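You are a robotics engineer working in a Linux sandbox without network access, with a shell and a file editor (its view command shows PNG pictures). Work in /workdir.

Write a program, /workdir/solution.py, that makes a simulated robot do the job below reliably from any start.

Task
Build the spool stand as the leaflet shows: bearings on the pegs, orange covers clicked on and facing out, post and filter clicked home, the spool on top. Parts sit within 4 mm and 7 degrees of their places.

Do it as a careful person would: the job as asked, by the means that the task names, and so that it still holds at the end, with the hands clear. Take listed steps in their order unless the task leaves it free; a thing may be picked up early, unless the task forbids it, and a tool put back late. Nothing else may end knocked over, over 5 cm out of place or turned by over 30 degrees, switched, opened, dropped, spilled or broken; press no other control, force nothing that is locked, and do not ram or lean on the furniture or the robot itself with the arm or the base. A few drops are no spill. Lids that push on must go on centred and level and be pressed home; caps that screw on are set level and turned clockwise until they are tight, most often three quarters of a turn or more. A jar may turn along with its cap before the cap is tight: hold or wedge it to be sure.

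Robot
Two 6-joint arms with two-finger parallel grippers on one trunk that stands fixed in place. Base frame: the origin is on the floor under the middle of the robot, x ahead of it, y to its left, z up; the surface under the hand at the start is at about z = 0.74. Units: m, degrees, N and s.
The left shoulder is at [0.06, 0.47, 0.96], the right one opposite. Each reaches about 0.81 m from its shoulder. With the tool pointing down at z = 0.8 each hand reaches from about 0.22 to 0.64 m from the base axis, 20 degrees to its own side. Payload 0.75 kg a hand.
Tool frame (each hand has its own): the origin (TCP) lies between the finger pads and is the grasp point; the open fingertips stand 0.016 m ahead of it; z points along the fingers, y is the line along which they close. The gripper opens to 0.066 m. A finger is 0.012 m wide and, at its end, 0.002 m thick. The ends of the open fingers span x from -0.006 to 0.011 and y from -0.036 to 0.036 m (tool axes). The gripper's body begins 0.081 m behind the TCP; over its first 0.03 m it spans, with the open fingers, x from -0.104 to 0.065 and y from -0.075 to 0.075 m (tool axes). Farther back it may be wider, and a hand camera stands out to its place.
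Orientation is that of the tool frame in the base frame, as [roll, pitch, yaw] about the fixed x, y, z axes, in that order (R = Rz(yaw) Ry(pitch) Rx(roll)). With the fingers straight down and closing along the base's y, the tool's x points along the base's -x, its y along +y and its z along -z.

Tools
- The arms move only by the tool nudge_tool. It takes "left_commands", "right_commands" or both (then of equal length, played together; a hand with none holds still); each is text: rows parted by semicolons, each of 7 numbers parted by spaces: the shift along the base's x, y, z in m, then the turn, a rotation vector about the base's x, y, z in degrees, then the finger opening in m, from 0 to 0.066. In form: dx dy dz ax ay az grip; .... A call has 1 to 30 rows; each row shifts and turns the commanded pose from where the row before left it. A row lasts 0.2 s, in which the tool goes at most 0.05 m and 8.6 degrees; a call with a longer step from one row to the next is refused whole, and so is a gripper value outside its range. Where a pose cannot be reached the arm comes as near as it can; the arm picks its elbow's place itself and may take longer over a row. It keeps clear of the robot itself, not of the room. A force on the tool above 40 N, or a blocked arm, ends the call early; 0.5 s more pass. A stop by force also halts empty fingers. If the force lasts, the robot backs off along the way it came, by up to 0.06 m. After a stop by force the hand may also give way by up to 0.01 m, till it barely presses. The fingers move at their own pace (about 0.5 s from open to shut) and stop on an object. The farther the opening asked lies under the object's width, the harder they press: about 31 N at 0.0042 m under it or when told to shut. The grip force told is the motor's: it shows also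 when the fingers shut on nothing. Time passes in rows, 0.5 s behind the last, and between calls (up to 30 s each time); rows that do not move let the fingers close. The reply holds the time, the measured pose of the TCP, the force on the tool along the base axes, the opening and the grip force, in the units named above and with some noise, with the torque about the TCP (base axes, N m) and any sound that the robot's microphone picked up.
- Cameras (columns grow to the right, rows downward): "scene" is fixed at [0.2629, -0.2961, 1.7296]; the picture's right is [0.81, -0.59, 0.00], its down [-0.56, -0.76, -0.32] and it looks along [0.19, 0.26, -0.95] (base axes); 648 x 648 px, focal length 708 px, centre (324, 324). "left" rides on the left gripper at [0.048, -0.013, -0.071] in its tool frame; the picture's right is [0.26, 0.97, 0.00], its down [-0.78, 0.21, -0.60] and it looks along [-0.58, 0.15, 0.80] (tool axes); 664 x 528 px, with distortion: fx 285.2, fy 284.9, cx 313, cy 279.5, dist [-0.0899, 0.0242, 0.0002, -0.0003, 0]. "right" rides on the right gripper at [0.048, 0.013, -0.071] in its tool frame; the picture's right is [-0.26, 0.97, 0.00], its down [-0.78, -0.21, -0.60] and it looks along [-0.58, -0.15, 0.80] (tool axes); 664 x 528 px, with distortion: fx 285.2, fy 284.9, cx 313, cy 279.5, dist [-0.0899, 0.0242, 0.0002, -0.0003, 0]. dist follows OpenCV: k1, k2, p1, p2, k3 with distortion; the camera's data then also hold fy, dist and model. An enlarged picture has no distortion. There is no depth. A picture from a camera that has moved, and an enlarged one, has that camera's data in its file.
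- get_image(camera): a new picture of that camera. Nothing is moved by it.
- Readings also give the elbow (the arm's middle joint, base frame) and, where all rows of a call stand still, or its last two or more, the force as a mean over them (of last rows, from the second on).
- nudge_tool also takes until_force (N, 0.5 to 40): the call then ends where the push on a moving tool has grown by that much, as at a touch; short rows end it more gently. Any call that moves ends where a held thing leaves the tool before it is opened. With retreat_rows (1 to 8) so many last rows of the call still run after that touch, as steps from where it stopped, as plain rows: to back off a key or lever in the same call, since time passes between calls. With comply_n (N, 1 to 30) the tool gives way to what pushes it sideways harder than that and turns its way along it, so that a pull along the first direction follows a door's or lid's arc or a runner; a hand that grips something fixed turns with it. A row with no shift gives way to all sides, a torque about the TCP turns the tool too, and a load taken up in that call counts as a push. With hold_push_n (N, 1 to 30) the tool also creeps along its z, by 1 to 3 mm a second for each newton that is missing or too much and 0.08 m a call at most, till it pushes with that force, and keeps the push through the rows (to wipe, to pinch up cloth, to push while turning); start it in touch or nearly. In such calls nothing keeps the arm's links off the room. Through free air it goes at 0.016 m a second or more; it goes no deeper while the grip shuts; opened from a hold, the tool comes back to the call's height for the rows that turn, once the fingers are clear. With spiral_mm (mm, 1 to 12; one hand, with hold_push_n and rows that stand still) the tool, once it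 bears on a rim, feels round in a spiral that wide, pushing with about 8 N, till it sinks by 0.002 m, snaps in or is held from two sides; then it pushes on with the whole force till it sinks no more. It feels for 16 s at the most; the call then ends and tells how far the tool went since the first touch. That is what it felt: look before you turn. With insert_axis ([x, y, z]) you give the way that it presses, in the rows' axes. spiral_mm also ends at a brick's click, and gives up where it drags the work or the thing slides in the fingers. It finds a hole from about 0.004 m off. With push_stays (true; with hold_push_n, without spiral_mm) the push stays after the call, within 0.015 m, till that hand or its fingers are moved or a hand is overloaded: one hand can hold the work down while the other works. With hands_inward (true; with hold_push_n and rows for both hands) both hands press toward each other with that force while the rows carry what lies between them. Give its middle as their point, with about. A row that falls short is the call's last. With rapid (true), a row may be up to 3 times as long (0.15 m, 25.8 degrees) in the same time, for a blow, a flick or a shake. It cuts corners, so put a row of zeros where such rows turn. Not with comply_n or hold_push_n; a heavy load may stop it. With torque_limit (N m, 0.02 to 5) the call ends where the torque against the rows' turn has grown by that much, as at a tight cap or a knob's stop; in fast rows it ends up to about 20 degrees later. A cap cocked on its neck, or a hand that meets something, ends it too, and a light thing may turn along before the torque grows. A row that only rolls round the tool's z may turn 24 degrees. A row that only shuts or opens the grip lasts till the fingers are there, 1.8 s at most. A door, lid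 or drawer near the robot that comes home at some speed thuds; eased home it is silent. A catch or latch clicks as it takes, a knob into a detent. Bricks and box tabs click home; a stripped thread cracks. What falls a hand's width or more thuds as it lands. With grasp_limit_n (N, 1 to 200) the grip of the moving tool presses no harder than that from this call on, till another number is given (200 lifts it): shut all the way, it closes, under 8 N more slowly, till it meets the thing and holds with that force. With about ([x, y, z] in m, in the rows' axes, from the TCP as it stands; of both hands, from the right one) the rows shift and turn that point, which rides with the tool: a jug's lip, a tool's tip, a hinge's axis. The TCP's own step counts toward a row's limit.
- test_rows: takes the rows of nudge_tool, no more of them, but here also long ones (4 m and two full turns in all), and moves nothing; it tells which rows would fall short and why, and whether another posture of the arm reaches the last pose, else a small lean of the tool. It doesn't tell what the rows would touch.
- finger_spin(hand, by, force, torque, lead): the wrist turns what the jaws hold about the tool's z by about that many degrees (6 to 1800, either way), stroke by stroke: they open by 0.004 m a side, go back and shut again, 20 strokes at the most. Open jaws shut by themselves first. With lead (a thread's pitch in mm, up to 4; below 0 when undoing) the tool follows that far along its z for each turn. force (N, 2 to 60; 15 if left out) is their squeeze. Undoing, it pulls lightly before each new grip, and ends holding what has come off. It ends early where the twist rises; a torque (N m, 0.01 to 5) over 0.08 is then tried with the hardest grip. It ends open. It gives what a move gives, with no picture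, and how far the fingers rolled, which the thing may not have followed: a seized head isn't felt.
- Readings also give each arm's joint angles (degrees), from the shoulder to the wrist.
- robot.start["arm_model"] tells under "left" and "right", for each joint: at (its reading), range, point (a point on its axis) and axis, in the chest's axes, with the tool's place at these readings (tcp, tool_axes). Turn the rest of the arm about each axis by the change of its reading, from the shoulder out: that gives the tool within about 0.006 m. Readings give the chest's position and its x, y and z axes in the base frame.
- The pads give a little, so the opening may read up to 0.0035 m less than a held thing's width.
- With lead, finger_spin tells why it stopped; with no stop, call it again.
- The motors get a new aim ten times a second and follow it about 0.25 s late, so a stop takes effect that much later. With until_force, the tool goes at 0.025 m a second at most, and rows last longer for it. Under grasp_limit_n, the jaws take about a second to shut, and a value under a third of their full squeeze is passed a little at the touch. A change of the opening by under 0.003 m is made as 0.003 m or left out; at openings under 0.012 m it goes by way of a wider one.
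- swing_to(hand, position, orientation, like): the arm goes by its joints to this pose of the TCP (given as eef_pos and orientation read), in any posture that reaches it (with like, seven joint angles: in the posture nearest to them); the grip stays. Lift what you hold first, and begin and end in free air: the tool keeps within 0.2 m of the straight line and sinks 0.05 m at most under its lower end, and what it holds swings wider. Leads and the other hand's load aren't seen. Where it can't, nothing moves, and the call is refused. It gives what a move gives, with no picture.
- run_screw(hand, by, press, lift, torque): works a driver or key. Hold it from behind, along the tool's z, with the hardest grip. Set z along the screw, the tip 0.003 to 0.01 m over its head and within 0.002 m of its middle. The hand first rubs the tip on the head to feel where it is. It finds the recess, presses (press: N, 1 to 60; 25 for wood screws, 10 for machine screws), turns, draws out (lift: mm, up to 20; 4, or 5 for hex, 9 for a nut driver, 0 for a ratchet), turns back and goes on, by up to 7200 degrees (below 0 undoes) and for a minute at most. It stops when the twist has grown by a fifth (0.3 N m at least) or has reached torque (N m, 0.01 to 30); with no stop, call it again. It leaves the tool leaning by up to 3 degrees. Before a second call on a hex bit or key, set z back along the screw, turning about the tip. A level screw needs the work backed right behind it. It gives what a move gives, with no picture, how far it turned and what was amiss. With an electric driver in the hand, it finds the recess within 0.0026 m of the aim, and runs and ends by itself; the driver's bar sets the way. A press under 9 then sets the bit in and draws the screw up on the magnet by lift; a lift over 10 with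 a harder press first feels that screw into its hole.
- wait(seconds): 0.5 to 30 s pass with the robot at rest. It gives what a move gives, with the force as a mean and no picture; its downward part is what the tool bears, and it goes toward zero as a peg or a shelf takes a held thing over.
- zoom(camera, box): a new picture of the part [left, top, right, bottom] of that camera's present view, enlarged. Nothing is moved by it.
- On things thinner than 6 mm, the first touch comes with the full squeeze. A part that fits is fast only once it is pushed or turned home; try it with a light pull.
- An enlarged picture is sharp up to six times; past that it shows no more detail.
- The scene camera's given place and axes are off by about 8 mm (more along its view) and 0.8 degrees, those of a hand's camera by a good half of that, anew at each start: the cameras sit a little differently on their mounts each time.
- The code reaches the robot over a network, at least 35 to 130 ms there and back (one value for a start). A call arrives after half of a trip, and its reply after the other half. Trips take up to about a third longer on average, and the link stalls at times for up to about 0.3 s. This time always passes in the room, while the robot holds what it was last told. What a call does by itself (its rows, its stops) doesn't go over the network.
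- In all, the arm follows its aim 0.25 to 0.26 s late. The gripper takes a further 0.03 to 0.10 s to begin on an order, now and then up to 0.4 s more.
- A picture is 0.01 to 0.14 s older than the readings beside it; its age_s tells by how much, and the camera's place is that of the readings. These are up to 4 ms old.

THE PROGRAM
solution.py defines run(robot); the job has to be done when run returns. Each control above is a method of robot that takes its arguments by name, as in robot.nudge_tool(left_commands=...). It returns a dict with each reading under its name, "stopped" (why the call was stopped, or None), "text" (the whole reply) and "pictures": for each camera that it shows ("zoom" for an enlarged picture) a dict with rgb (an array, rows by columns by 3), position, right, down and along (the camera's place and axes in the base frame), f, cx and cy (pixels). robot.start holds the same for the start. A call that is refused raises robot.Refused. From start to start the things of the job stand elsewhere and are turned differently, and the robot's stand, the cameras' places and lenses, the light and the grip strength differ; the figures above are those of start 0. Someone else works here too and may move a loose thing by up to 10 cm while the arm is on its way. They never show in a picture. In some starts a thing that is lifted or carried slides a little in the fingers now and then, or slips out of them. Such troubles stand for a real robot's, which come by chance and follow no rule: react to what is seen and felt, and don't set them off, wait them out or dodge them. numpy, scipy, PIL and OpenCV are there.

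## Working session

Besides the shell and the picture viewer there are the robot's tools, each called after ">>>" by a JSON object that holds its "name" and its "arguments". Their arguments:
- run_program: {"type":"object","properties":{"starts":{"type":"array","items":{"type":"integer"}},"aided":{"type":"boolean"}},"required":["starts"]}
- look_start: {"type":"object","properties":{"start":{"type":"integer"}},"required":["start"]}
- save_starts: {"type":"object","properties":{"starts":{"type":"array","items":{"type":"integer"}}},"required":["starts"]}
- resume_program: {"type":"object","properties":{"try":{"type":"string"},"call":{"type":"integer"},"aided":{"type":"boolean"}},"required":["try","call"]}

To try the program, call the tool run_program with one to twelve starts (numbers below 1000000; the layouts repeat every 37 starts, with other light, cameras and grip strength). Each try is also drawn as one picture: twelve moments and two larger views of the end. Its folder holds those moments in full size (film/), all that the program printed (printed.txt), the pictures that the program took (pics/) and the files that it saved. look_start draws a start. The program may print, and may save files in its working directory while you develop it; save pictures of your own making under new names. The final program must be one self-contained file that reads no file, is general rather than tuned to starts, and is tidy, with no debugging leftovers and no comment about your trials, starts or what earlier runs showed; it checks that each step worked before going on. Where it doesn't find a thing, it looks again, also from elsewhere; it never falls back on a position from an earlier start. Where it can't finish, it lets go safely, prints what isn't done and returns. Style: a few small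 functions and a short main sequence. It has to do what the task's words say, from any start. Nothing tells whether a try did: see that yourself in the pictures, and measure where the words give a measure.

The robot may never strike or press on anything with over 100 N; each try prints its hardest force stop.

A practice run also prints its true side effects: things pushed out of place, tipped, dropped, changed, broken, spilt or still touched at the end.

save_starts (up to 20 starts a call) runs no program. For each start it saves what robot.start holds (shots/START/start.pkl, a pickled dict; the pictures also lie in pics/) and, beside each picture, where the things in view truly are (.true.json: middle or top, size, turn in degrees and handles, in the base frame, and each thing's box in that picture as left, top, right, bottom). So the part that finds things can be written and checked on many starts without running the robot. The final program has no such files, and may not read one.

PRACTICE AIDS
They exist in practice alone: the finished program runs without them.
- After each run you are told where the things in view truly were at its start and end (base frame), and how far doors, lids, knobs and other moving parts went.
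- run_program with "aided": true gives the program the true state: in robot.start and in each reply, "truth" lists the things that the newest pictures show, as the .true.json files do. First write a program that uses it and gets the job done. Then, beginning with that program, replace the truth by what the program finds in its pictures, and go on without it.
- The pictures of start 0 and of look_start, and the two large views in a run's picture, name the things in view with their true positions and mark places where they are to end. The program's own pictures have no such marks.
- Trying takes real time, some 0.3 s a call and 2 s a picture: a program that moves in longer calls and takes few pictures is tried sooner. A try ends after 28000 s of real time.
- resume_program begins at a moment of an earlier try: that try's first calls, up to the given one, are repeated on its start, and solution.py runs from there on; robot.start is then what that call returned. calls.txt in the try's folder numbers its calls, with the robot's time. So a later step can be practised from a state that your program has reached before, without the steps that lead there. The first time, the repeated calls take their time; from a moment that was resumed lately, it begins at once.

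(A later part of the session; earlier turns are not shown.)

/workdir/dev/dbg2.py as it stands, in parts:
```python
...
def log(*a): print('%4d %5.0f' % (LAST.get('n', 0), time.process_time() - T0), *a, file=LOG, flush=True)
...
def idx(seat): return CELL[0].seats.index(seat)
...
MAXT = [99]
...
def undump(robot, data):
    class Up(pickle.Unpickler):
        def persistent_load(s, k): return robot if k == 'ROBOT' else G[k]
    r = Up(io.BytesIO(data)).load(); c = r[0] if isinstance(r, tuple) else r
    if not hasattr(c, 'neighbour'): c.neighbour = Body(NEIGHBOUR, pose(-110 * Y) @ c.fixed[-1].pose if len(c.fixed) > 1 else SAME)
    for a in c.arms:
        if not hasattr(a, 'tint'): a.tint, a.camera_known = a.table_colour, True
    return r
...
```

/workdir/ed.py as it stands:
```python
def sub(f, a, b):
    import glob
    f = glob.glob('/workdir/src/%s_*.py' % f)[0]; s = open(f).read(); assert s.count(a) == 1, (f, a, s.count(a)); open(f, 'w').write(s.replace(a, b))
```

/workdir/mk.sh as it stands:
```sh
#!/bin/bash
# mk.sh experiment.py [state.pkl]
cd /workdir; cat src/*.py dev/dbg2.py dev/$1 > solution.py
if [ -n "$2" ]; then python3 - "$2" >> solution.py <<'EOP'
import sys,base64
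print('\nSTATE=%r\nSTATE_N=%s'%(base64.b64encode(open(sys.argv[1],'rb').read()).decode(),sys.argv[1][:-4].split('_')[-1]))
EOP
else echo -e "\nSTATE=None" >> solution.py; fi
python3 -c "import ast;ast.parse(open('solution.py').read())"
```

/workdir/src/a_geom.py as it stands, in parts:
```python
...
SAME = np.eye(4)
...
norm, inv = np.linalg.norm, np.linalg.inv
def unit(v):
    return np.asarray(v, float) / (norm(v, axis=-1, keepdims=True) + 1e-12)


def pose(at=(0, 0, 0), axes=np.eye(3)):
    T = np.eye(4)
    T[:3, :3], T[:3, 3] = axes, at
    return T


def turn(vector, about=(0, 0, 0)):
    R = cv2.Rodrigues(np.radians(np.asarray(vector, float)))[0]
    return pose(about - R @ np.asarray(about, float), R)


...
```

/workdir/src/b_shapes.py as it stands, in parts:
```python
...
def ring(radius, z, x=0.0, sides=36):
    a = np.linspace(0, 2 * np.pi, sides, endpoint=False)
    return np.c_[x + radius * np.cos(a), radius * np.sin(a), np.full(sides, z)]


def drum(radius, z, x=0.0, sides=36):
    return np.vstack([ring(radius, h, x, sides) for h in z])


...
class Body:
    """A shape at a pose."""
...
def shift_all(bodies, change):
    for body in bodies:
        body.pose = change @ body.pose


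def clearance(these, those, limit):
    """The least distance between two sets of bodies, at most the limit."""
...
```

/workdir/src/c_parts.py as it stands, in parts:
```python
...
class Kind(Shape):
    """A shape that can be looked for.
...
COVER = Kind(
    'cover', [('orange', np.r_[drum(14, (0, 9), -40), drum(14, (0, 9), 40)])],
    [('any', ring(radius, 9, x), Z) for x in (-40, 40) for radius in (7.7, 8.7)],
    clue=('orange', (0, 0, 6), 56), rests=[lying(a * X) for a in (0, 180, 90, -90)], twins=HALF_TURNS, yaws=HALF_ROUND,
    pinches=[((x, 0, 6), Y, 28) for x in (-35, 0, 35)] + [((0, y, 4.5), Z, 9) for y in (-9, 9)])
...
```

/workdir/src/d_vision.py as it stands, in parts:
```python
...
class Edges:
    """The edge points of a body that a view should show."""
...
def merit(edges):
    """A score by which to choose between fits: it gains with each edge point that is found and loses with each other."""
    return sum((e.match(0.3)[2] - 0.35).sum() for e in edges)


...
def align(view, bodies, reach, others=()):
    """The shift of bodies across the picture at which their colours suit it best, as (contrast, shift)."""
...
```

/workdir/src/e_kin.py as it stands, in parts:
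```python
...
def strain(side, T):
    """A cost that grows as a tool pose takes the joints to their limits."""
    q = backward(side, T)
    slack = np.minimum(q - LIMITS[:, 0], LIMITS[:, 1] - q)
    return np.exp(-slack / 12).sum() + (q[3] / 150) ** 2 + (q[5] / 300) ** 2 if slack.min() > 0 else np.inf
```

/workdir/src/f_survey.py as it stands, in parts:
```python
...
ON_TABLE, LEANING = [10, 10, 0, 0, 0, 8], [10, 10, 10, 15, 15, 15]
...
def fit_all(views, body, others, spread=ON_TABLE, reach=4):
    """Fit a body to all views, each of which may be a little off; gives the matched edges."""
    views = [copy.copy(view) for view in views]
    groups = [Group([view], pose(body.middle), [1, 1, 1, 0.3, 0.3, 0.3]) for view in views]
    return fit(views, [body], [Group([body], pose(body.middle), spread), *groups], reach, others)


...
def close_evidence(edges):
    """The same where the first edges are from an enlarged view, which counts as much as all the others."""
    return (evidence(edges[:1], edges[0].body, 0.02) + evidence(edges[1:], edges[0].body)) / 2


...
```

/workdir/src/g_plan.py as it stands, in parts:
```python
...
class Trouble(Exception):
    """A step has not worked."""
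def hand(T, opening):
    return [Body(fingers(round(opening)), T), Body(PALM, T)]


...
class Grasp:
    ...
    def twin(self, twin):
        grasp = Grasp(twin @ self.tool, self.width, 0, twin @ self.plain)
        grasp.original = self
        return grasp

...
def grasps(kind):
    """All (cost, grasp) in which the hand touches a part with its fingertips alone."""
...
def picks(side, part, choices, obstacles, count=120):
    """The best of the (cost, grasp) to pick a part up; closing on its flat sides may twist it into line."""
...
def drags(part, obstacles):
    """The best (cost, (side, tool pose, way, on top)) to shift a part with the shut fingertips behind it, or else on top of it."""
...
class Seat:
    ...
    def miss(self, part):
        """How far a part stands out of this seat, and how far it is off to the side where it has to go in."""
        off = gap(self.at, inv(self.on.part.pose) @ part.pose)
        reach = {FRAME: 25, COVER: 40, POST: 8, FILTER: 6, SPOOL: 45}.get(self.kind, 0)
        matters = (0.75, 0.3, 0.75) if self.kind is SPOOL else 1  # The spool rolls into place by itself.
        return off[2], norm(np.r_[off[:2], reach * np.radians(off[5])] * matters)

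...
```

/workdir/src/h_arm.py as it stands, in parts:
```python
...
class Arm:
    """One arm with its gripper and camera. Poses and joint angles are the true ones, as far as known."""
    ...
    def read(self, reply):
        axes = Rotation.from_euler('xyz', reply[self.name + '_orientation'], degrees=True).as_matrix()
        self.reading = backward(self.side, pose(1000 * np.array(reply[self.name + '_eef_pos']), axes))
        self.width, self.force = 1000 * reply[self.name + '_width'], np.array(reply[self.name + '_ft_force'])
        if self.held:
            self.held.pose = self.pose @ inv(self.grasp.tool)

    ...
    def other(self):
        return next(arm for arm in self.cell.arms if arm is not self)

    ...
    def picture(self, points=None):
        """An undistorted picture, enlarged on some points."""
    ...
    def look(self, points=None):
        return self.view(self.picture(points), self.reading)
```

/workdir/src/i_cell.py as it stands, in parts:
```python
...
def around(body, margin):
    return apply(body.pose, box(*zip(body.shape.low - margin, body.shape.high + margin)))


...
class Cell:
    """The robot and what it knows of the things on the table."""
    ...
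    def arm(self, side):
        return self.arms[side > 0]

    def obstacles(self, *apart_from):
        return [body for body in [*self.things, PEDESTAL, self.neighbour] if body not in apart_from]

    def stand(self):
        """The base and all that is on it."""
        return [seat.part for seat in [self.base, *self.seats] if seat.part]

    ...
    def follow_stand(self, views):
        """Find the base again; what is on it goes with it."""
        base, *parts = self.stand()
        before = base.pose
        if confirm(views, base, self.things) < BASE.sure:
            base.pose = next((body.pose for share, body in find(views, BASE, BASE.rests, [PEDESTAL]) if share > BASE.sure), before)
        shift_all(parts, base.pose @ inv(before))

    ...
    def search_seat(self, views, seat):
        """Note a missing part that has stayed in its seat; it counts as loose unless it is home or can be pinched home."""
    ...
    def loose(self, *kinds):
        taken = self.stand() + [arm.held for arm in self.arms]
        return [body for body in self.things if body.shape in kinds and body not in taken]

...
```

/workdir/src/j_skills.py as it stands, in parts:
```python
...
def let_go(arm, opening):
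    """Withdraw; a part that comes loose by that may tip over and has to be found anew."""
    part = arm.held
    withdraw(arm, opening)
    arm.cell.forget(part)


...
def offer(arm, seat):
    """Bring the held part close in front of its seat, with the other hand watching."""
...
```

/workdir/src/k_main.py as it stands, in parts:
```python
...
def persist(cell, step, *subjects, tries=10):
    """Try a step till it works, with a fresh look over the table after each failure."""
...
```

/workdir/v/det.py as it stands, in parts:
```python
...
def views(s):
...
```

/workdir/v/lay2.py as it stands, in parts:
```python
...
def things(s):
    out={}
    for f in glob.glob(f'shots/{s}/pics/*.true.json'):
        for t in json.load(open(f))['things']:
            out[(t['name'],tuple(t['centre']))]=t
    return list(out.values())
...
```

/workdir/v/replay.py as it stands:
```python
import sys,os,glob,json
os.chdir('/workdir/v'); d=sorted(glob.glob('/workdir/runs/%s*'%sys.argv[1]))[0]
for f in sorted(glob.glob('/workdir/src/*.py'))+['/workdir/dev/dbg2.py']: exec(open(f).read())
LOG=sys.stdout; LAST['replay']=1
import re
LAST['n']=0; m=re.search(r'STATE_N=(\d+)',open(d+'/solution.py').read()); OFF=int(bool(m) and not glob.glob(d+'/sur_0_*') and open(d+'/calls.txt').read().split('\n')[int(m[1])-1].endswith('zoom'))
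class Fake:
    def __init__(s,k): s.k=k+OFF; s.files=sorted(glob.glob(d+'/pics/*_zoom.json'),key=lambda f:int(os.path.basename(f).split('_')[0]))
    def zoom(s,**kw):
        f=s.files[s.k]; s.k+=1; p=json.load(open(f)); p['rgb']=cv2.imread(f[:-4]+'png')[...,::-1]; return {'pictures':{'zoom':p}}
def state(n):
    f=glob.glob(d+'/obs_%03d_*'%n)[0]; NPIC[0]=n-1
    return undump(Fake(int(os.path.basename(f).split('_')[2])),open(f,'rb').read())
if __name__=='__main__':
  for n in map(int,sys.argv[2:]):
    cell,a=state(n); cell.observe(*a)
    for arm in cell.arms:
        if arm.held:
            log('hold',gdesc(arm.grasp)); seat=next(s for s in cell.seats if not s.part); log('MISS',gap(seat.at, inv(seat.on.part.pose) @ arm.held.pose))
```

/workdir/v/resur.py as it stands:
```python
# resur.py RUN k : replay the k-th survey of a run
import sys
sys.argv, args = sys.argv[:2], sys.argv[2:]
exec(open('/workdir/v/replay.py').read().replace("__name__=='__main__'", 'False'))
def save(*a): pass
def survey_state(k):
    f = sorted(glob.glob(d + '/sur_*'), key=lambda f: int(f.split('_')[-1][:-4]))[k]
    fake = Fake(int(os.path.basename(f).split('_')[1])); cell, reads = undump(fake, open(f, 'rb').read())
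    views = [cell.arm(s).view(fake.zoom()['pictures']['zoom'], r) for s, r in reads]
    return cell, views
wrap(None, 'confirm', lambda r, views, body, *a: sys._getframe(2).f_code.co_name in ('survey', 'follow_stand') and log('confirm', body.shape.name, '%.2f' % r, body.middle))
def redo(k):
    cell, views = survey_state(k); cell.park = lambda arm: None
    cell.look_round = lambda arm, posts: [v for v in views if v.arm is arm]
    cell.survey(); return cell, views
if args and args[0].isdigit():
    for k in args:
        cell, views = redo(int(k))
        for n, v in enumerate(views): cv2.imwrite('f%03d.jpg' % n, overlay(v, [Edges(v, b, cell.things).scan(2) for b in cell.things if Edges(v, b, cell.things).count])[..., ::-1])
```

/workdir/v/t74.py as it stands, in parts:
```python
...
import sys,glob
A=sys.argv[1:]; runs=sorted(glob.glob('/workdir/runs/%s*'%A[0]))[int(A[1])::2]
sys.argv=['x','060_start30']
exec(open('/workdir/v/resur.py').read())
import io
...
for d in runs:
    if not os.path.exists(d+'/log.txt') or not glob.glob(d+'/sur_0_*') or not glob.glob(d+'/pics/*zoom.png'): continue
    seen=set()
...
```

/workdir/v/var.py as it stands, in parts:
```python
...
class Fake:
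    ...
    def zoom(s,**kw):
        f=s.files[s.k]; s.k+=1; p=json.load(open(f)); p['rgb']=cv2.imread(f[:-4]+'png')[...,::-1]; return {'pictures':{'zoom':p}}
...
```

View /workdir/v/a.png

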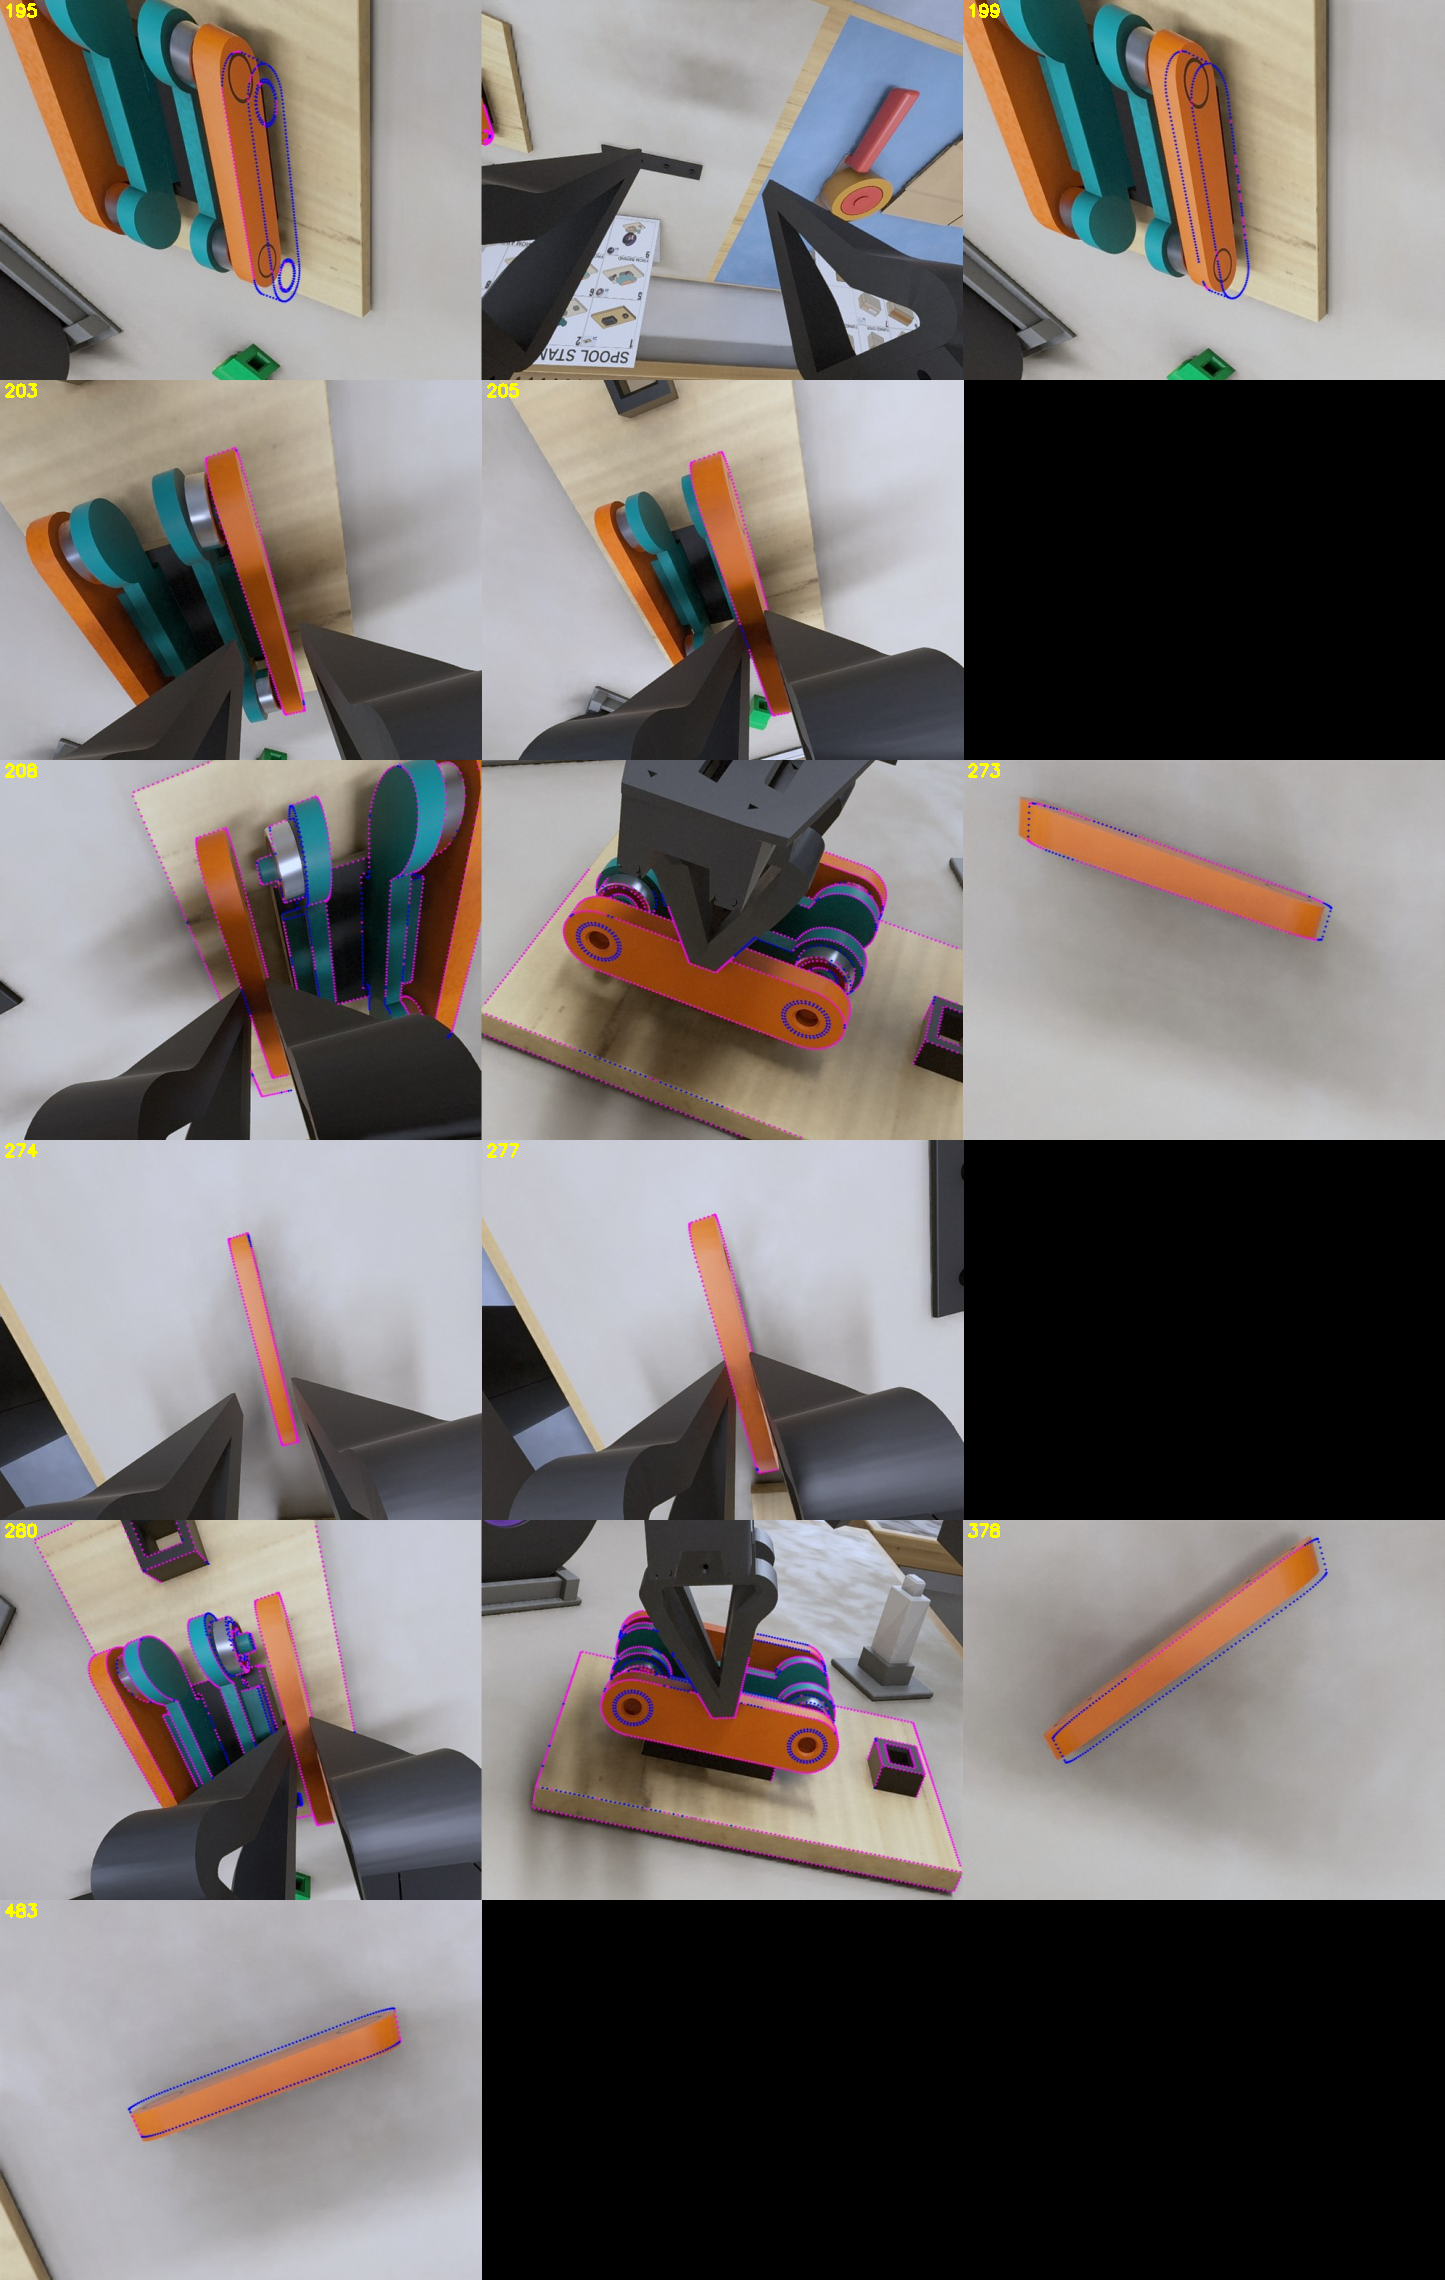

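```bash
cd /workdir && cat > _e.py <<'EOF'
from ed import sub
sub('c', """    [('any', ring(radius, 9, x), Z) for x in (-40, 40) for radius in (7.7, 8.7)],
""", """    [('any', ring(radius, z, x), normal) for x in (-40, 40) for radius, z, normal in ((7.7, 9, Z), (8.7, 9, Z), (5, 0, -Z))],
""")
sub('i', """        edges = max((fit_all(views, guess, self.things, [2] * 6) for guess in guesses), key=merit)
        if edges and close_evidence(edges) > 0.55:
            self.things.append(part := edges[0].body)
""", """        shift_all(views[:1], pose(-align(views[0], self.stand(), 12)[1]))
        edges = max((fit_all(views, guess, self.things, HANGING) for guess in guesses), key=merit)
        if edges and close_evidence(edges) > 0.47 and seat.miss(part := edges[0].body)[1] < 5:
            self.things.append(part)
""")
sub('f', "ON_TABLE, LEANING = [10, 10, 0, 0, 0, 8], [10, 10, 10, 15, 15, 15]", "ON_TABLE, LEANING, HANGING = [10, 10, 0, 0, 0, 8], [10, 10, 10, 15, 15, 15], [2] * 6")
sub('j', "ease[part] + 2 * clearance", "ease[part] + 12 * clearance")
sub('j', '''def gauge(arm''', '''def check_face(arm):
    """A cover has the same outline from both sides, so the watching hand has to tell its rings from its holes."""
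    view, over = arm.other.look(around(arm.held, 8)), turn(180 * X, COVER.middle)
    others = arm.cell.obstacles(arm.held) + hand(arm.pose, arm.width)
    right, wrong = (merit(fit_all([view], Body(COVER, arm.held.pose @ T), others, HANGING)) for T in (SAME, over))
    if wrong > right + 8:
        arm.grasp = arm.grasp.twin(over)
        raise Trouble('the cover faces the wrong way')


def gauge(arm''')
sub('j', '''    offer(arm, seat)
''', '''    offer(arm, seat)
    if seat.kind is COVER:
        check_face(arm)
''')
sub('j', '''    inside, depths = 0, []
''', '''    inside, depths, base = 0, [], arm.cell.base.part
    origin = base.middle
''')
sub('j', '''            return
        if out > seat.depth + 4.5''', '''            return
        if norm(base.middle - origin) > 12:
            raise Trouble(f'the {seat.kind.name} pushes the stand away')
        if out > seat.depth + 4.5''')
EOF
python3 _e.py; cat > v/t75.py <<'EOF'
# face check on the first gauge of every cover offer
import sys,glob
A=sys.argv[1:]; runs=sorted(glob.glob('/workdir/runs/%s*'%A[0]))[int(A[1])::2]
sys.argv=['x','060_start30']
exec(open('/workdir/v/resur.py').read())
import io
def show(*a): pass
LOG=io.StringIO()
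def cover(rs): return Kind('cover', [('orange', np.r_[drum(14, (0, 9), -40), drum(14, (0, 9), 40)])],[('any', ring(radius, z, x), normal) for x in (-40, 40) for radius, z, normal in ((7.7, 9, Z), (8.7, 9, Z), *((r, 0, -Z) for r in rs))])
K=[cover(r) for r in ([4],[4.5],[5],[5.5],[4,5])]
for d in runs:
    if not os.path.exists(d+'/log.txt') or not glob.glob(d+'/sur_0_*') or not glob.glob(d+'/pics/*zoom.png'): continue
    for f in sorted(glob.glob(d+'/obs_*')):
        o=int(os.path.basename(f).split('_')[1]); cell,a=state(o); arm=a[0][0]
        if len(a[0])<2 or a[3]!=4 or not arm.held or arm.held.shape is not COVER: continue
        cell.robot.k+=1; view,over=arm.other.look(),turn(180*X,COVER.middle); others=cell.obstacles(arm.held)+hand(arm.pose,arm.width)
        print(d[-12:],o,*['%4.0f'%np.subtract(*(merit(fit_all([view], Body(k, arm.held.pose @ T), others, HANGING)) for T in (SAME, over))) for k in K],'| cos %.2f'%(unit(view.pose[:3,3]-arm.held.middle)@arm.held.pose[:3,2]),flush=True)
EOF
cd v; export OMP_NUM_THREADS=1 OPENBLAS_NUM_THREADS=1; (timeout 560 python3 t75.py '0[56][0168]' 0 > o0.txt 2>&1 & timeout 560 python3 t75.py '0[56][0168]' 1 > o1.txt 2>&1; wait); sort o0.txt o1.txt
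```

```text
/060_start30 118   22   31   32   23   28 | cos -0.77
/060_start30 175   60   60   60   60   83 | cos 0.81
/060_start67 115   28   32   38   28   39 | cos -0.76
/060_start67 174   62   62   62   63   84 | cos 0.78
/061_start64 114   20   25   30   20   27 | cos -0.76
/061_start64 176   58   58   58   60   77 | cos 0.70
/061_start65 112   16   21   21   16   21 | cos -0.77
/061_start65 179   59   58   57   59   76 | cos 0.70
/061_start66 126   22   27   27   19   27 | cos -0.79
/061_start66 190   63   63   63   63   85 | cos 0.72
/061_start66 208  -44  -47  -53  -39  -50 | cos 0.71
/061_start66 241  -44  -49  -57  -40  -56 | cos 0.77
/061_start66 280  -54  -53  -50  -35  -54 | cos 0.88
/061_start66 313  -54  -56  -55  -34  -60 | cos 0.87
/061_start66 346  -55  -52  -48  -30  -54 | cos 0.88
/061_start66 385  -45  -50  -59  -42  -58 | cos 0.76
/061_start66 418  -45  -48  -56  -42  -54 | cos 0.74
/061_start66 451  -46  -50  -58  -41  -56 | cos 0.75
/061_start66 490  -46  -51  -57  -41  -56 | cos 0.75
/061_start68 120   33   33   34   27   36 | cos -0.60
/061_start68 148   58   59   59   58   81 | cos 0.48
/061_start68 155   58   58   60   58   81 | cos 0.47
/061_start68 195   60   59   60   69  100 | cos 0.59
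/061_start68 202   59   59   60   62   81 | cos 0.62
/061_start68 235   62   62   63   71   97 | cos 0.65
/061_start68 253   37   45   44   38   44 | cos -0.42
/061_start68 286   41   48   52   44   48 | cos -0.45
/061_start68 310   63   63   63   63   85 | cos 0.59
056_start168 110   18   24   28   18   27 | cos -0.76
056_start168 181   58   59   59   60   74 | cos 0.69
056_start169 103   20   32   34   29   29 | cos -0.78
056_start169 161   64   64   64   64   87 | cos 0.69
056_start169 191   64   64   64   65   87 | cos 0.86
056_start170 102   62   62   62   63   83 | cos 0.79
056_start170 167   24   30   39   29   33 | cos -0.64
056_start172 102   23   28   32   25   32 | cos -0.75
056_start172 162   60   60   60   61   80 | cos 0.68
056_start173 111   21   34   43   33   38 | cos -0.54
056_start173 162   -0   -0   -0   -0   -0 | cos 0.04
056_start174 111   18   28   30   19   25 | cos -0.75
056_start174 172   62   62   62   63   83 | cos 0.68
058_start171 128    0    0    0    0    0 | cos -0.03
058_start171 198    0    0    0    0    0 | cos -0.07
058_start187 119   64   64   64   65   88 | cos 0.85
058_start187 190   23   25   24   17   27 | cos -0.78
058_start189 117   62   61   60   55   83 | cos 0.41
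058_start189 186   44   55   61   50   57 | cos -0.48
058_start192 115    0    0    0    0    0 | cos 0.00
058_start192 178   28   33   40   34   35 | cos -0.52
058_start194 114   22   32   36   27   30 | cos -0.68
058_start194 175   62   62   62   63   85 | cos 0.73
058_start196 121   61   61   60   61   82 | cos 0.69
058_start196 183   25   30   38   28   36 | cos -0.70
058_start199 126   18   33   44   33   36 | cos -0.61
058_start199 199    0    0    0    0    0 | cos -0.02
```

```bash
cd /workdir && cat > _e.py <<'EOF'
from ed import sub
sub('j', '''        options.append((strain(arm.side, T) + 3 * (ray @ own_ray) ** 2 + distance / 200, T))
''', '''        edge_on = seat.kind is COVER and abs(ray @ ready.pose[:3, 2]) < 0.3
        options.append((strain(arm.side, T) + 3 * (ray @ own_ray) ** 2 + distance / 200 + 2 * edge_on, T))
''')
EOF
python3 _e.py; ls runs/061_start68/state_s* runs/061_start66/state_s* runs/061_start66/sur_*; cat > v/t76.py <<'EOF'
import sys
sys.argv=['x','061_start68']
exec(open('/workdir/v/resur.py').read())
for f in sorted(glob.glob(d+'/state_survey_*'),key=lambda f:int(f.split('_')[-1][:-4]))[3:]:
    cell=undump(None,open(f,'rb').read())
    if any(a.held for a in cell.arms): continue
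    for part in cell.loose(COVER):
        if clearance([part],[cell.base.part],9)<9:
            t=time.process_time(); ob=cell.obstacles(part)
            print(f[-12:],part.middle,cell.seats[4].miss(part),[[round(c,1) for c,_ in picks(s,part,grasps(COVER),ob,1)] for s in (1,-1)],[(round(c,1),o[0],o[1][:3,3],o[1][:3,2],o[2],o[3]) for c,o in drags(part,ob)],time.process_time()-t)
d='/workdir/runs/061_start66'
cell,views=survey_state(4); cell.park=lambda a:None; Arm.travel=lambda s,g:None
cell.follow_stand(views)
def look_closer(self, views, body):
    best = max((Edges(view, body, self.things) for view in views), key=lambda e: e.scale * (e.count / (e.whole + 1)) ** 2).view
    return best.arm.view(best.arm.picture(),best.reading)
Cell.look_closer=look_closer
cell.search_seat(views,cell.seats[7])
EOF
cd v; export OMP_NUM_THREADS=1 OPENBLAS_NUM_THREADS=1; python3 t76.py
```

```text
runs/061_start66/state_survey_1149.pkl
runs/061_start66/state_survey_1384.pkl
runs/061_start66/state_survey_1598.pkl
runs/061_start66/state_survey_1798.pkl
runs/061_start66/state_survey_2025.pkl
runs/061_start66/state_survey_2222.pkl
runs/061_start66/state_survey_2409.pkl
runs/061_start66/state_survey_246.pkl
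runs/061_start66/state_survey_2619.pkl
runs/061_start66/state_survey_491.pkl
runs/061_start66/state_survey_51.pkl
runs/061_start66/state_survey_703.pkl
runs/061_start66/state_survey_941.pkl
runs/061_start66/sur_0_24.pkl
runs/061_start66/sur_184_489.pkl
runs/061_start66/sur_265_701.pkl
runs/061_start66/sur_347_927.pkl
runs/061_start66/sur_440_1149.pkl
runs/061_start66/sur_513_1378.pkl
runs/061_start66/sur_602_1598.pkl
runs/061_start66/sur_676_1798.pkl
runs/061_start66/sur_749_2019.pkl
runs/061_start66/sur_82_244.pkl
runs/061_start66/sur_838_2222.pkl
runs/061_start66/sur_912_2409.pkl
runs/061_start66/sur_985_2612.pkl
runs/061_start68/state_survey_1165.pkl
runs/061_start68/state_survey_1257.pkl
runs/061_start68/state_survey_1490.pkl
runs/061_start68/state_survey_1599.pkl
runs/061_start68/state_survey_165.pkl
runs/061_start68/state_survey_1902.pkl
runs/061_start68/state_survey_361.pkl
runs/061_start68/state_survey_50.pkl
runs/061_start68/state_survey_620.pkl
runs/061_start68/state_survey_728.pkl
runs/061_start68/state_survey_913.pkl
runs/061_start68/state_survey_977.pkl
rvey_620.pkl [ 325.7 -195.8  769. ] (np.float64(7.402543437035934), np.float64(127.50965705054973)) [[], []] [(np.float64(18.6), 1, array([ 317. , -159.8,  802. ]), array([ 0.,  0., -1.]), array([ -0., -70.,   0.]), True)] 10.842873207
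rvey_913.pkl [ 377.5 -175.6  769. ] (np.float64(2.158256320927979), np.float64(127.23463524008407)) [[], []] [(np.float64(16.2), 1, array([ 376.2, -172.5,  802. ]), array([ 0.,  0., -1.]), array([ -0., -70.,   0.]), True)] 16.131131595
vey_1257.pkl [ 444.4 -142.4  769. ] (np.float64(0.40622913153457674), np.float64(127.15535386257224)) [[], []] [(np.float64(15.0), 1, array([ 443.2, -139.1,  802. ]), array([ 0.,  0., -1.]), array([-60.6, -35. ,   0. ]), True)] 19.143918176000003
vey_1902.pkl [513.6 -50.9 753.4] (np.float64(60.72850445142244), np.float64(93.45435160957496)) [[], []] [(np.float64(30.8), 1, array([521. , -51.8, 784.8]), array([ 0.2,  0.2, -1. ]), array([-35. , -60.6,   0. ]), True)] 20.749579073999996
   0    69 confirm base 0.66 [ 401.8 -227.4  758.5]
   0    72 SEAT SEARCH 0.84 2.2 3.0
   0    72   fit f001 seat cov 0.98
```

```bash
cd /workdir && cat > dev/m20.py <<'EOF'
MAXT[0] = 14
LOSE = {'drops': 2, 'flip': 1}
_gauge = gauge
def gauge(arm, seat, part, reach):
    out, aside = _gauge(arm, seat, part, reach)
    if seat.kind is COVER and arm.held and LOSE['drops'] and 3 < out < 8.5:
        LOSE['drops'] -= 1; let_go(arm, arm.width + 14); raise KeyError
    return out, aside
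_place = place
def place(arm, seat):
    if seat.kind is COVER and LOSE['flip'] and not LOSE['drops']:
        LOSE['flip'] = 0; arm.grasp = arm.grasp.twin(turn(180 * X, COVER.middle)); log('FLIPPED')
    try: _place(arm, seat)
    except KeyError: raise Trouble('forced drop of %d' % idx(seat))
_mount = mount
def mount(cell, seat):
    if idx(seat) == 5: raise RuntimeError('dev stop: enough')
    _mount(cell, seat)
persist.__kwdefaults__['tries'] = 14
EOF
./mk.sh m20.py
```

```text
(no output)
```

>>> {"name": "run_program", "arguments": {"starts": [68,66,101,102]}}

```text
start 68: the program ran to its end; ended at 2070 s after 1080 calls; force stops 0; side effects: none; picture: runs/062_start68/film.png
truly, at the start (base frame, m): stand base middle [0.351, -0.157, 0.756], turned -163.0 degrees; roller frame middle [0.568, -0.291, 0.75], turned -71.0 degrees; ball bearing middle [0.566, 0.028, 0.755], turned -111.0 degrees; ball bearing middle [0.547, -0.021, 0.755], turned -111.0 degrees; roller frame middle [0.516, 0.196, 0.75], turned 4.0 degrees; ball bearing middle [0.528, -0.069, 0.755], turned -111.0 degrees; ball bearing middle [0.509, -0.117, 0.755], turned -111.0 degrees; small spool middle [0.528, -0.418, 0.817], turned -2.0 degrees; frame cover middle [0.272, -0.366, 0.744], turned 63.0 degrees; frame cover middle [0.352, 0.174, 0.744], turned -58.0 degrees; guide post middle [0.389, -0.41, 0.78], turned -110.0 degrees; dust filter middle [0.428, -0.509, 0.751], turned 108.0 degrees; post holder middle [0.389, -0.41, 0.749], turned -110.0 degrees; spool chock middle [0.528, -0.418, 0.75], turned -92.0 degrees; bearing rack middle [0.537, -0.045, 0.748], turned -111.0 degrees; leaflet middle [0.771, -0.247, 0.873], turned -92.0 degrees
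truly, at the end (base frame, m): stand base middle [0.369, -0.152, 0.756], turned -164.0 degrees; roller frame middle [0.395, -0.168, 0.779], turned 106.0 degrees; ball bearing middle [0.565, 0.026, 0.755], turned -112.0 degrees; ball bearing middle [0.546, -0.022, 0.755], turned -112.0 degrees; roller frame middle [0.355, -0.179, 0.779], turned -74.0 degrees; ball bearing middle [0.365, -0.218, 0.789], turned 108.0 degrees; ball bearing middle [0.343, -0.141, 0.789], turned -76.0 degrees; small spool middle [0.528, -0.418, 0.817], turned -2.0 degrees; frame cover middle [0.272, -0.366, 0.744], turned 63.0 degrees; frame cover middle [0.345, -0.182, 0.788], turned 106.0 degrees; guide post middle [0.389, -0.41, 0.78], turned -110.0 degrees; dust filter middle [0.428, -0.509, 0.751], turned 108.0 degrees; bearing rack middle [0.536, -0.046, 0.748], turned -112.0 degrees; post holder middle [0.389, -0.41, 0.749], turned -110.0 degrees; red tape gun middle [0.414, 0.449, 0.769], turned 10.0 degrees; spool chock middle [0.528, -0.418, 0.75], turned -92.0 degrees
truly, parts that move: brown carton right bottom flap turns from 90 (shut) to 0 (open) degrees: -0 at the start, -0 to -0 on the way, -0 at the end; brown carton right wall turns from 90 (shut) to 0 (open) degrees: 2 at the start, 2 to 2 on the way, 2 at the end; brown carton right top flap turns from 90 (shut) to 0 (open) degrees: -0 at the start, -0 to -0 on the way, -0 at the end; brown carton back bottom flap turns from 90 (shut) to 0 (open) degrees: 0 at the start, 0 to 0 on the way, 0 at the end
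Trying again: the frame is not where it was.
Trying again: forced drop of 4.
Trying again: the cover had to be dragged within reach first.
Trying again: the cover had to be dragged within reach first.
Trying again: forced drop of 4.
Trying again: the cover had to be dragged within reach first.
Trying again: the cover faces the wrong way.
RuntimeError('dev stop: enough')

start 66: the program ran to its end; ended at 1984 s after 1115 calls; force stops 0; side effects: none; picture: runs/062_start66/film.png
truly, at the start (base frame, m): stand base middle [0.408, -0.232, 0.756], turned -99.0 degrees; roller frame middle [0.475, -0.101, 0.75], turned 1.0 degrees; ball bearing middle [0.49, 0.125, 0.755], turned -90.0 degrees; ball bearing middle [0.49, 0.073, 0.755], turned -90.0 degrees; roller frame middle [0.517, 0.254, 0.75], turned -74.0 degrees; ball bearing middle [0.49, 0.021, 0.755], turned -90.0 degrees; ball bearing middle [0.49, -0.031, 0.755], turned -90.0 degrees; small spool middle [0.554, -0.416, 0.817], turned 32.0 degrees; frame cover middle [0.287, -0.07, 0.744], turned -93.0 degrees; frame cover middle [0.389, 0.124, 0.744], turned 96.0 degrees; guide post middle [0.293, -0.366, 0.78], turned -71.0 degrees; dust filter middle [0.585, -0.274, 0.751], turned -46.0 degrees; bearing rack middle [0.49, 0.047, 0.748], turned -90.0 degrees; post holder middle [0.293, -0.366, 0.749], turned -71.0 degrees
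truly, at the end (base frame, m): stand base middle [0.409, -0.232, 0.756], turned -99.0 degrees; roller frame middle [0.435, -0.216, 0.779], turned 171.0 degrees; ball bearing middle [0.389, -0.252, 0.789], turned -13.0 degrees; ball bearing middle [0.468, -0.264, 0.789], turned -5.0 degrees; roller frame middle [0.429, -0.256, 0.779], turned -9.0 degrees; ball bearing middle [0.489, 0.023, 0.755], turned -89.0 degrees; ball bearing middle [0.489, -0.029, 0.755], turned -89.0 degrees; small spool middle [0.554, -0.416, 0.817], turned 32.0 degrees; frame cover middle [0.351, -0.039, 0.754], turned 86.0 degrees; frame cover middle [0.427, -0.266, 0.788], turned -9.0 degrees; guide post middle [0.293, -0.366, 0.78], turned -71.0 degrees; dust filter middle [0.585, -0.274, 0.751], turned -46.0 degrees; post holder middle [0.293, -0.366, 0.749], turned -71.0 degrees; spool chock middle [0.554, -0.416, 0.75], turned -58.0 degrees; red tape gun middle [0.414, 0.449, 0.769], turned 10.0 degrees; bearing rack middle [0.488, 0.049, 0.748], turned -89.0 degrees
truly, parts that move: brown carton right bottom flap turns from 90 (shut) to 0 (open) degrees: -0 at the start, -0 to -0 on the way, -0 at the end; brown carton right wall turns from 90 (shut) to 0 (open) degrees: 2 at the start, 2 to 2 on the way, 2 at the end; brown carton right top flap turns from 90 (shut) to 0 (open) degrees: -0 at the start, -0 to -0 on the way, -0 at the end; brown carton back top flap turns from 90 (shut) to 0 (open) degrees: 0 at the start, 0 to 0 on the way, 0 at the end; brown carton back bottom flap turns from 90 (shut) to 0 (open) degrees: 0 at the start, 0 to 0 on the way, 0 at the end
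Trying again: forced drop of 4.
Trying again: the cover had to be dragged within reach first.
Trying again: the cover had to be dragged within reach first.
Trying again: the cover had to be dragged within reach first.
Trying again: forced drop of 4.
Trying again: the cover had to be dragged within reach first.
Trying again: the cover had to be dragged within reach first.
Trying again: the cover had to be dragged within reach first.
Trying again: the cover faces the wrong way.
RuntimeError('dev stop: enough')

start 101: the program ran to its end; ended at 1763 s after 997 calls; force stops 0; side effects: none; picture: runs/062_start101/film.png
truly, at the start (base frame, m): stand base middle [0.458, -0.165, 0.756], turned -90.0 degrees; roller frame middle [0.408, 0.0, 0.75], turned 109.0 degrees; ball bearing middle [0.521, 0.198, 0.755], turned -87.0 degrees; ball bearing middle [0.524, 0.146, 0.755], turned -87.0 degrees; roller frame middle [0.403, 0.159, 0.75], turned 115.0 degrees; ball bearing middle [0.527, 0.094, 0.755], turned -87.0 degrees; ball bearing middle [0.53, 0.042, 0.755], turned -87.0 degrees; small spool middle [0.477, -0.374, 0.817], turned 25.0 degrees; frame cover middle [0.308, -0.062, 0.744], turned -91.0 degrees; frame cover middle [0.64, 0.217, 0.744], turned 36.0 degrees; guide post middle [0.303, -0.193, 0.78], turned -88.0 degrees; dust filter middle [0.512, -0.277, 0.751], turned 75.0 degrees; post holder middle [0.303, -0.193, 0.749], turned -88.0 degrees; bearing rack middle [0.526, 0.12, 0.748], turned -87.0 degrees; spool chock middle [0.477, -0.374, 0.75], turned -65.0 degrees
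truly, at the end (base frame, m): stand base middle [0.458, -0.168, 0.756], turned -91.0 degrees; roller frame middle [0.48, -0.149, 0.779], turned 179.0 degrees; ball bearing middle [0.44, -0.191, 0.789], turned -12.0 degrees; ball bearing middle [0.52, -0.191, 0.789], turned -5.0 degrees; roller frame middle [0.48, -0.189, 0.779], turned -1.0 degrees; ball bearing middle [0.527, 0.094, 0.755], turned -87.0 degrees; ball bearing middle [0.53, 0.042, 0.755], turned -87.0 degrees; small spool middle [0.477, -0.374, 0.817], turned 25.0 degrees; frame cover middle [0.48, -0.2, 0.788], turned 179.0 degrees; frame cover middle [0.64, 0.217, 0.744], turned 36.0 degrees; guide post middle [0.303, -0.193, 0.78], turned -88.0 degrees; dust filter middle [0.512, -0.277, 0.751], turned 75.0 degrees; post holder middle [0.303, -0.193, 0.749], turned -88.0 degrees; spool chock middle [0.477, -0.374, 0.75], turned -65.0 degrees; leaflet middle [0.76, -0.198, 0.873], turned -88.0 degrees; bearing rack middle [0.525, 0.12, 0.748], turned -87.0 degrees
truly, parts that move: brown carton right bottom flap turns from 90 (shut) to 0 (open) degrees: -0 at the start, -0 to -0 on the way, -0 at the end; brown carton right wall turns from 90 (shut) to 0 (open) degrees: 2 at the start, 2 to 2 on the way, 2 at the end; brown carton right top flap turns from 90 (shut) to 0 (open) degrees: -0 at the start, -0 to -0 on the way, -0 at the end; brown carton back wall turns from 90 (shut) to 0 (open) degrees: 178 at the start, 178 to 178 on the way, 178 at the end; brown carton back bottom flap turns from 90 (shut) to 0 (open) degrees: 0 at the start, 0 to 0 on the way, 0 at the end
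Trying again: forced drop of 4.
Trying again: the cover had to be dragged within reach first.
Trying again: forced drop of 4.
Trying again: the cover had to be dragged within reach first.
Trying again: there is no way to pick up a cover.
Trying again: the cover had to be dragged within reach first.
Trying again: the cover had to be dragged within reach first.
Trying again: the cover faces the wrong way.
RuntimeError('dev stop: enough')

start 102: the program ran to its end; ended at 2287 s after 1179 calls; force stops 0; side effects: none; picture: runs/062_start102/film.png
truly, at the start (base frame, m): stand base middle [0.445, -0.234, 0.756], turned -93.0 degrees; roller frame middle [0.417, -0.072, 0.75], turned -82.0 degrees; ball bearing middle [0.521, 0.038, 0.755], turned -83.0 degrees; ball bearing middle [0.527, -0.014, 0.755], turned -83.0 degrees; roller frame middle [0.438, 0.154, 0.75], turned -35.0 degrees; ball bearing middle [0.533, -0.065, 0.755], turned -83.0 degrees; ball bearing middle [0.54, -0.117, 0.755], turned -83.0 degrees; small spool middle [0.512, -0.503, 0.817], turned -17.0 degrees; frame cover middle [0.641, -0.061, 0.744], turned -92.0 degrees; frame cover middle [0.342, -0.039, 0.744], turned 76.0 degrees; guide post middle [0.387, -0.423, 0.78], turned -88.0 degrees; dust filter middle [0.603, -0.412, 0.751], turned -172.0 degrees; post holder middle [0.387, -0.423, 0.749], turned -88.0 degrees; bearing rack middle [0.53, -0.04, 0.748], turned -83.0 degrees; spool chock middle [0.511, -0.503, 0.75], turned -107.0 degrees; red tape gun middle [0.464, 0.399, 0.769], turned 10.0 degrees
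truly, at the end (base frame, m): stand base middle [0.445, -0.235, 0.756], turned -93.0 degrees; roller frame middle [0.469, -0.217, 0.779], turned 177.0 degrees; ball bearing middle [0.521, 0.038, 0.755], turned -83.0 degrees; ball bearing middle [0.527, -0.014, 0.755], turned -83.0 degrees; roller frame middle [0.466, -0.257, 0.779], turned -3.0 degrees; ball bearing middle [0.506, -0.261, 0.789], turned 179.0 degrees; ball bearing middle [0.426, -0.257, 0.789], turned -179.0 degrees; small spool middle [0.512, -0.503, 0.817], turned -17.0 degrees; frame cover middle [0.641, -0.061, 0.744], turned -92.0 degrees; frame cover middle [0.465, -0.268, 0.788], turned -3.0 degrees; guide post middle [0.387, -0.423, 0.78], turned -88.0 degrees; dust filter middle [0.603, -0.412, 0.751], turned -172.0 degrees; post holder middle [0.387, -0.423, 0.749], turned -88.0 degrees; bearing rack middle [0.53, -0.04, 0.748], turned -83.0 degrees; spool chock middle [0.511, -0.503, 0.75], turned -107.0 degrees; red tape gun middle [0.464, 0.399, 0.769], turned 10.0 degrees
truly, parts that move: brown carton right bottom flap turns from 90 (shut) to 0 (open) degrees: -0 at the start, -0 to -0 on the way, -0 at the end; brown carton back bottom flap turns from 90 (shut) to 0 (open) degrees: 0 at the start, 0 to 0 on the way, 0 at the end; brown carton right wall turns from 90 (shut) to 0 (open) degrees: 2 at the start, 2 to 2 on the way, 2 at the end; brown carton back wall turns from 90 (shut) to 0 (open) degrees: 178 at the start, 178 to 178 on the way, 178 at the end; brown carton right top flap turns from 90 (shut) to 0 (open) degrees: -0 at the start, -0 to -0 on the way, -0 at the end
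Trying again: the frame is not where it was.
Trying again: forced drop of 4.
Trying again: the cover had to be dragged within reach first.
Trying again: the cover had to be dragged within reach first.
Trying again: the left hand is held up on its way to the cover.
Trying again: the right arm fell short: stopped in row 5 (right hand): the held thing left the tool; the commanded pose is now the measured one.
Trying again: forced drop of 4.
Trying again: the cover had to be dragged within reach first.
Trying again: the cover had to be dragged within reach first.
Trying again: the cover faces the wrong way.
RuntimeError('dev stop: enough')
```

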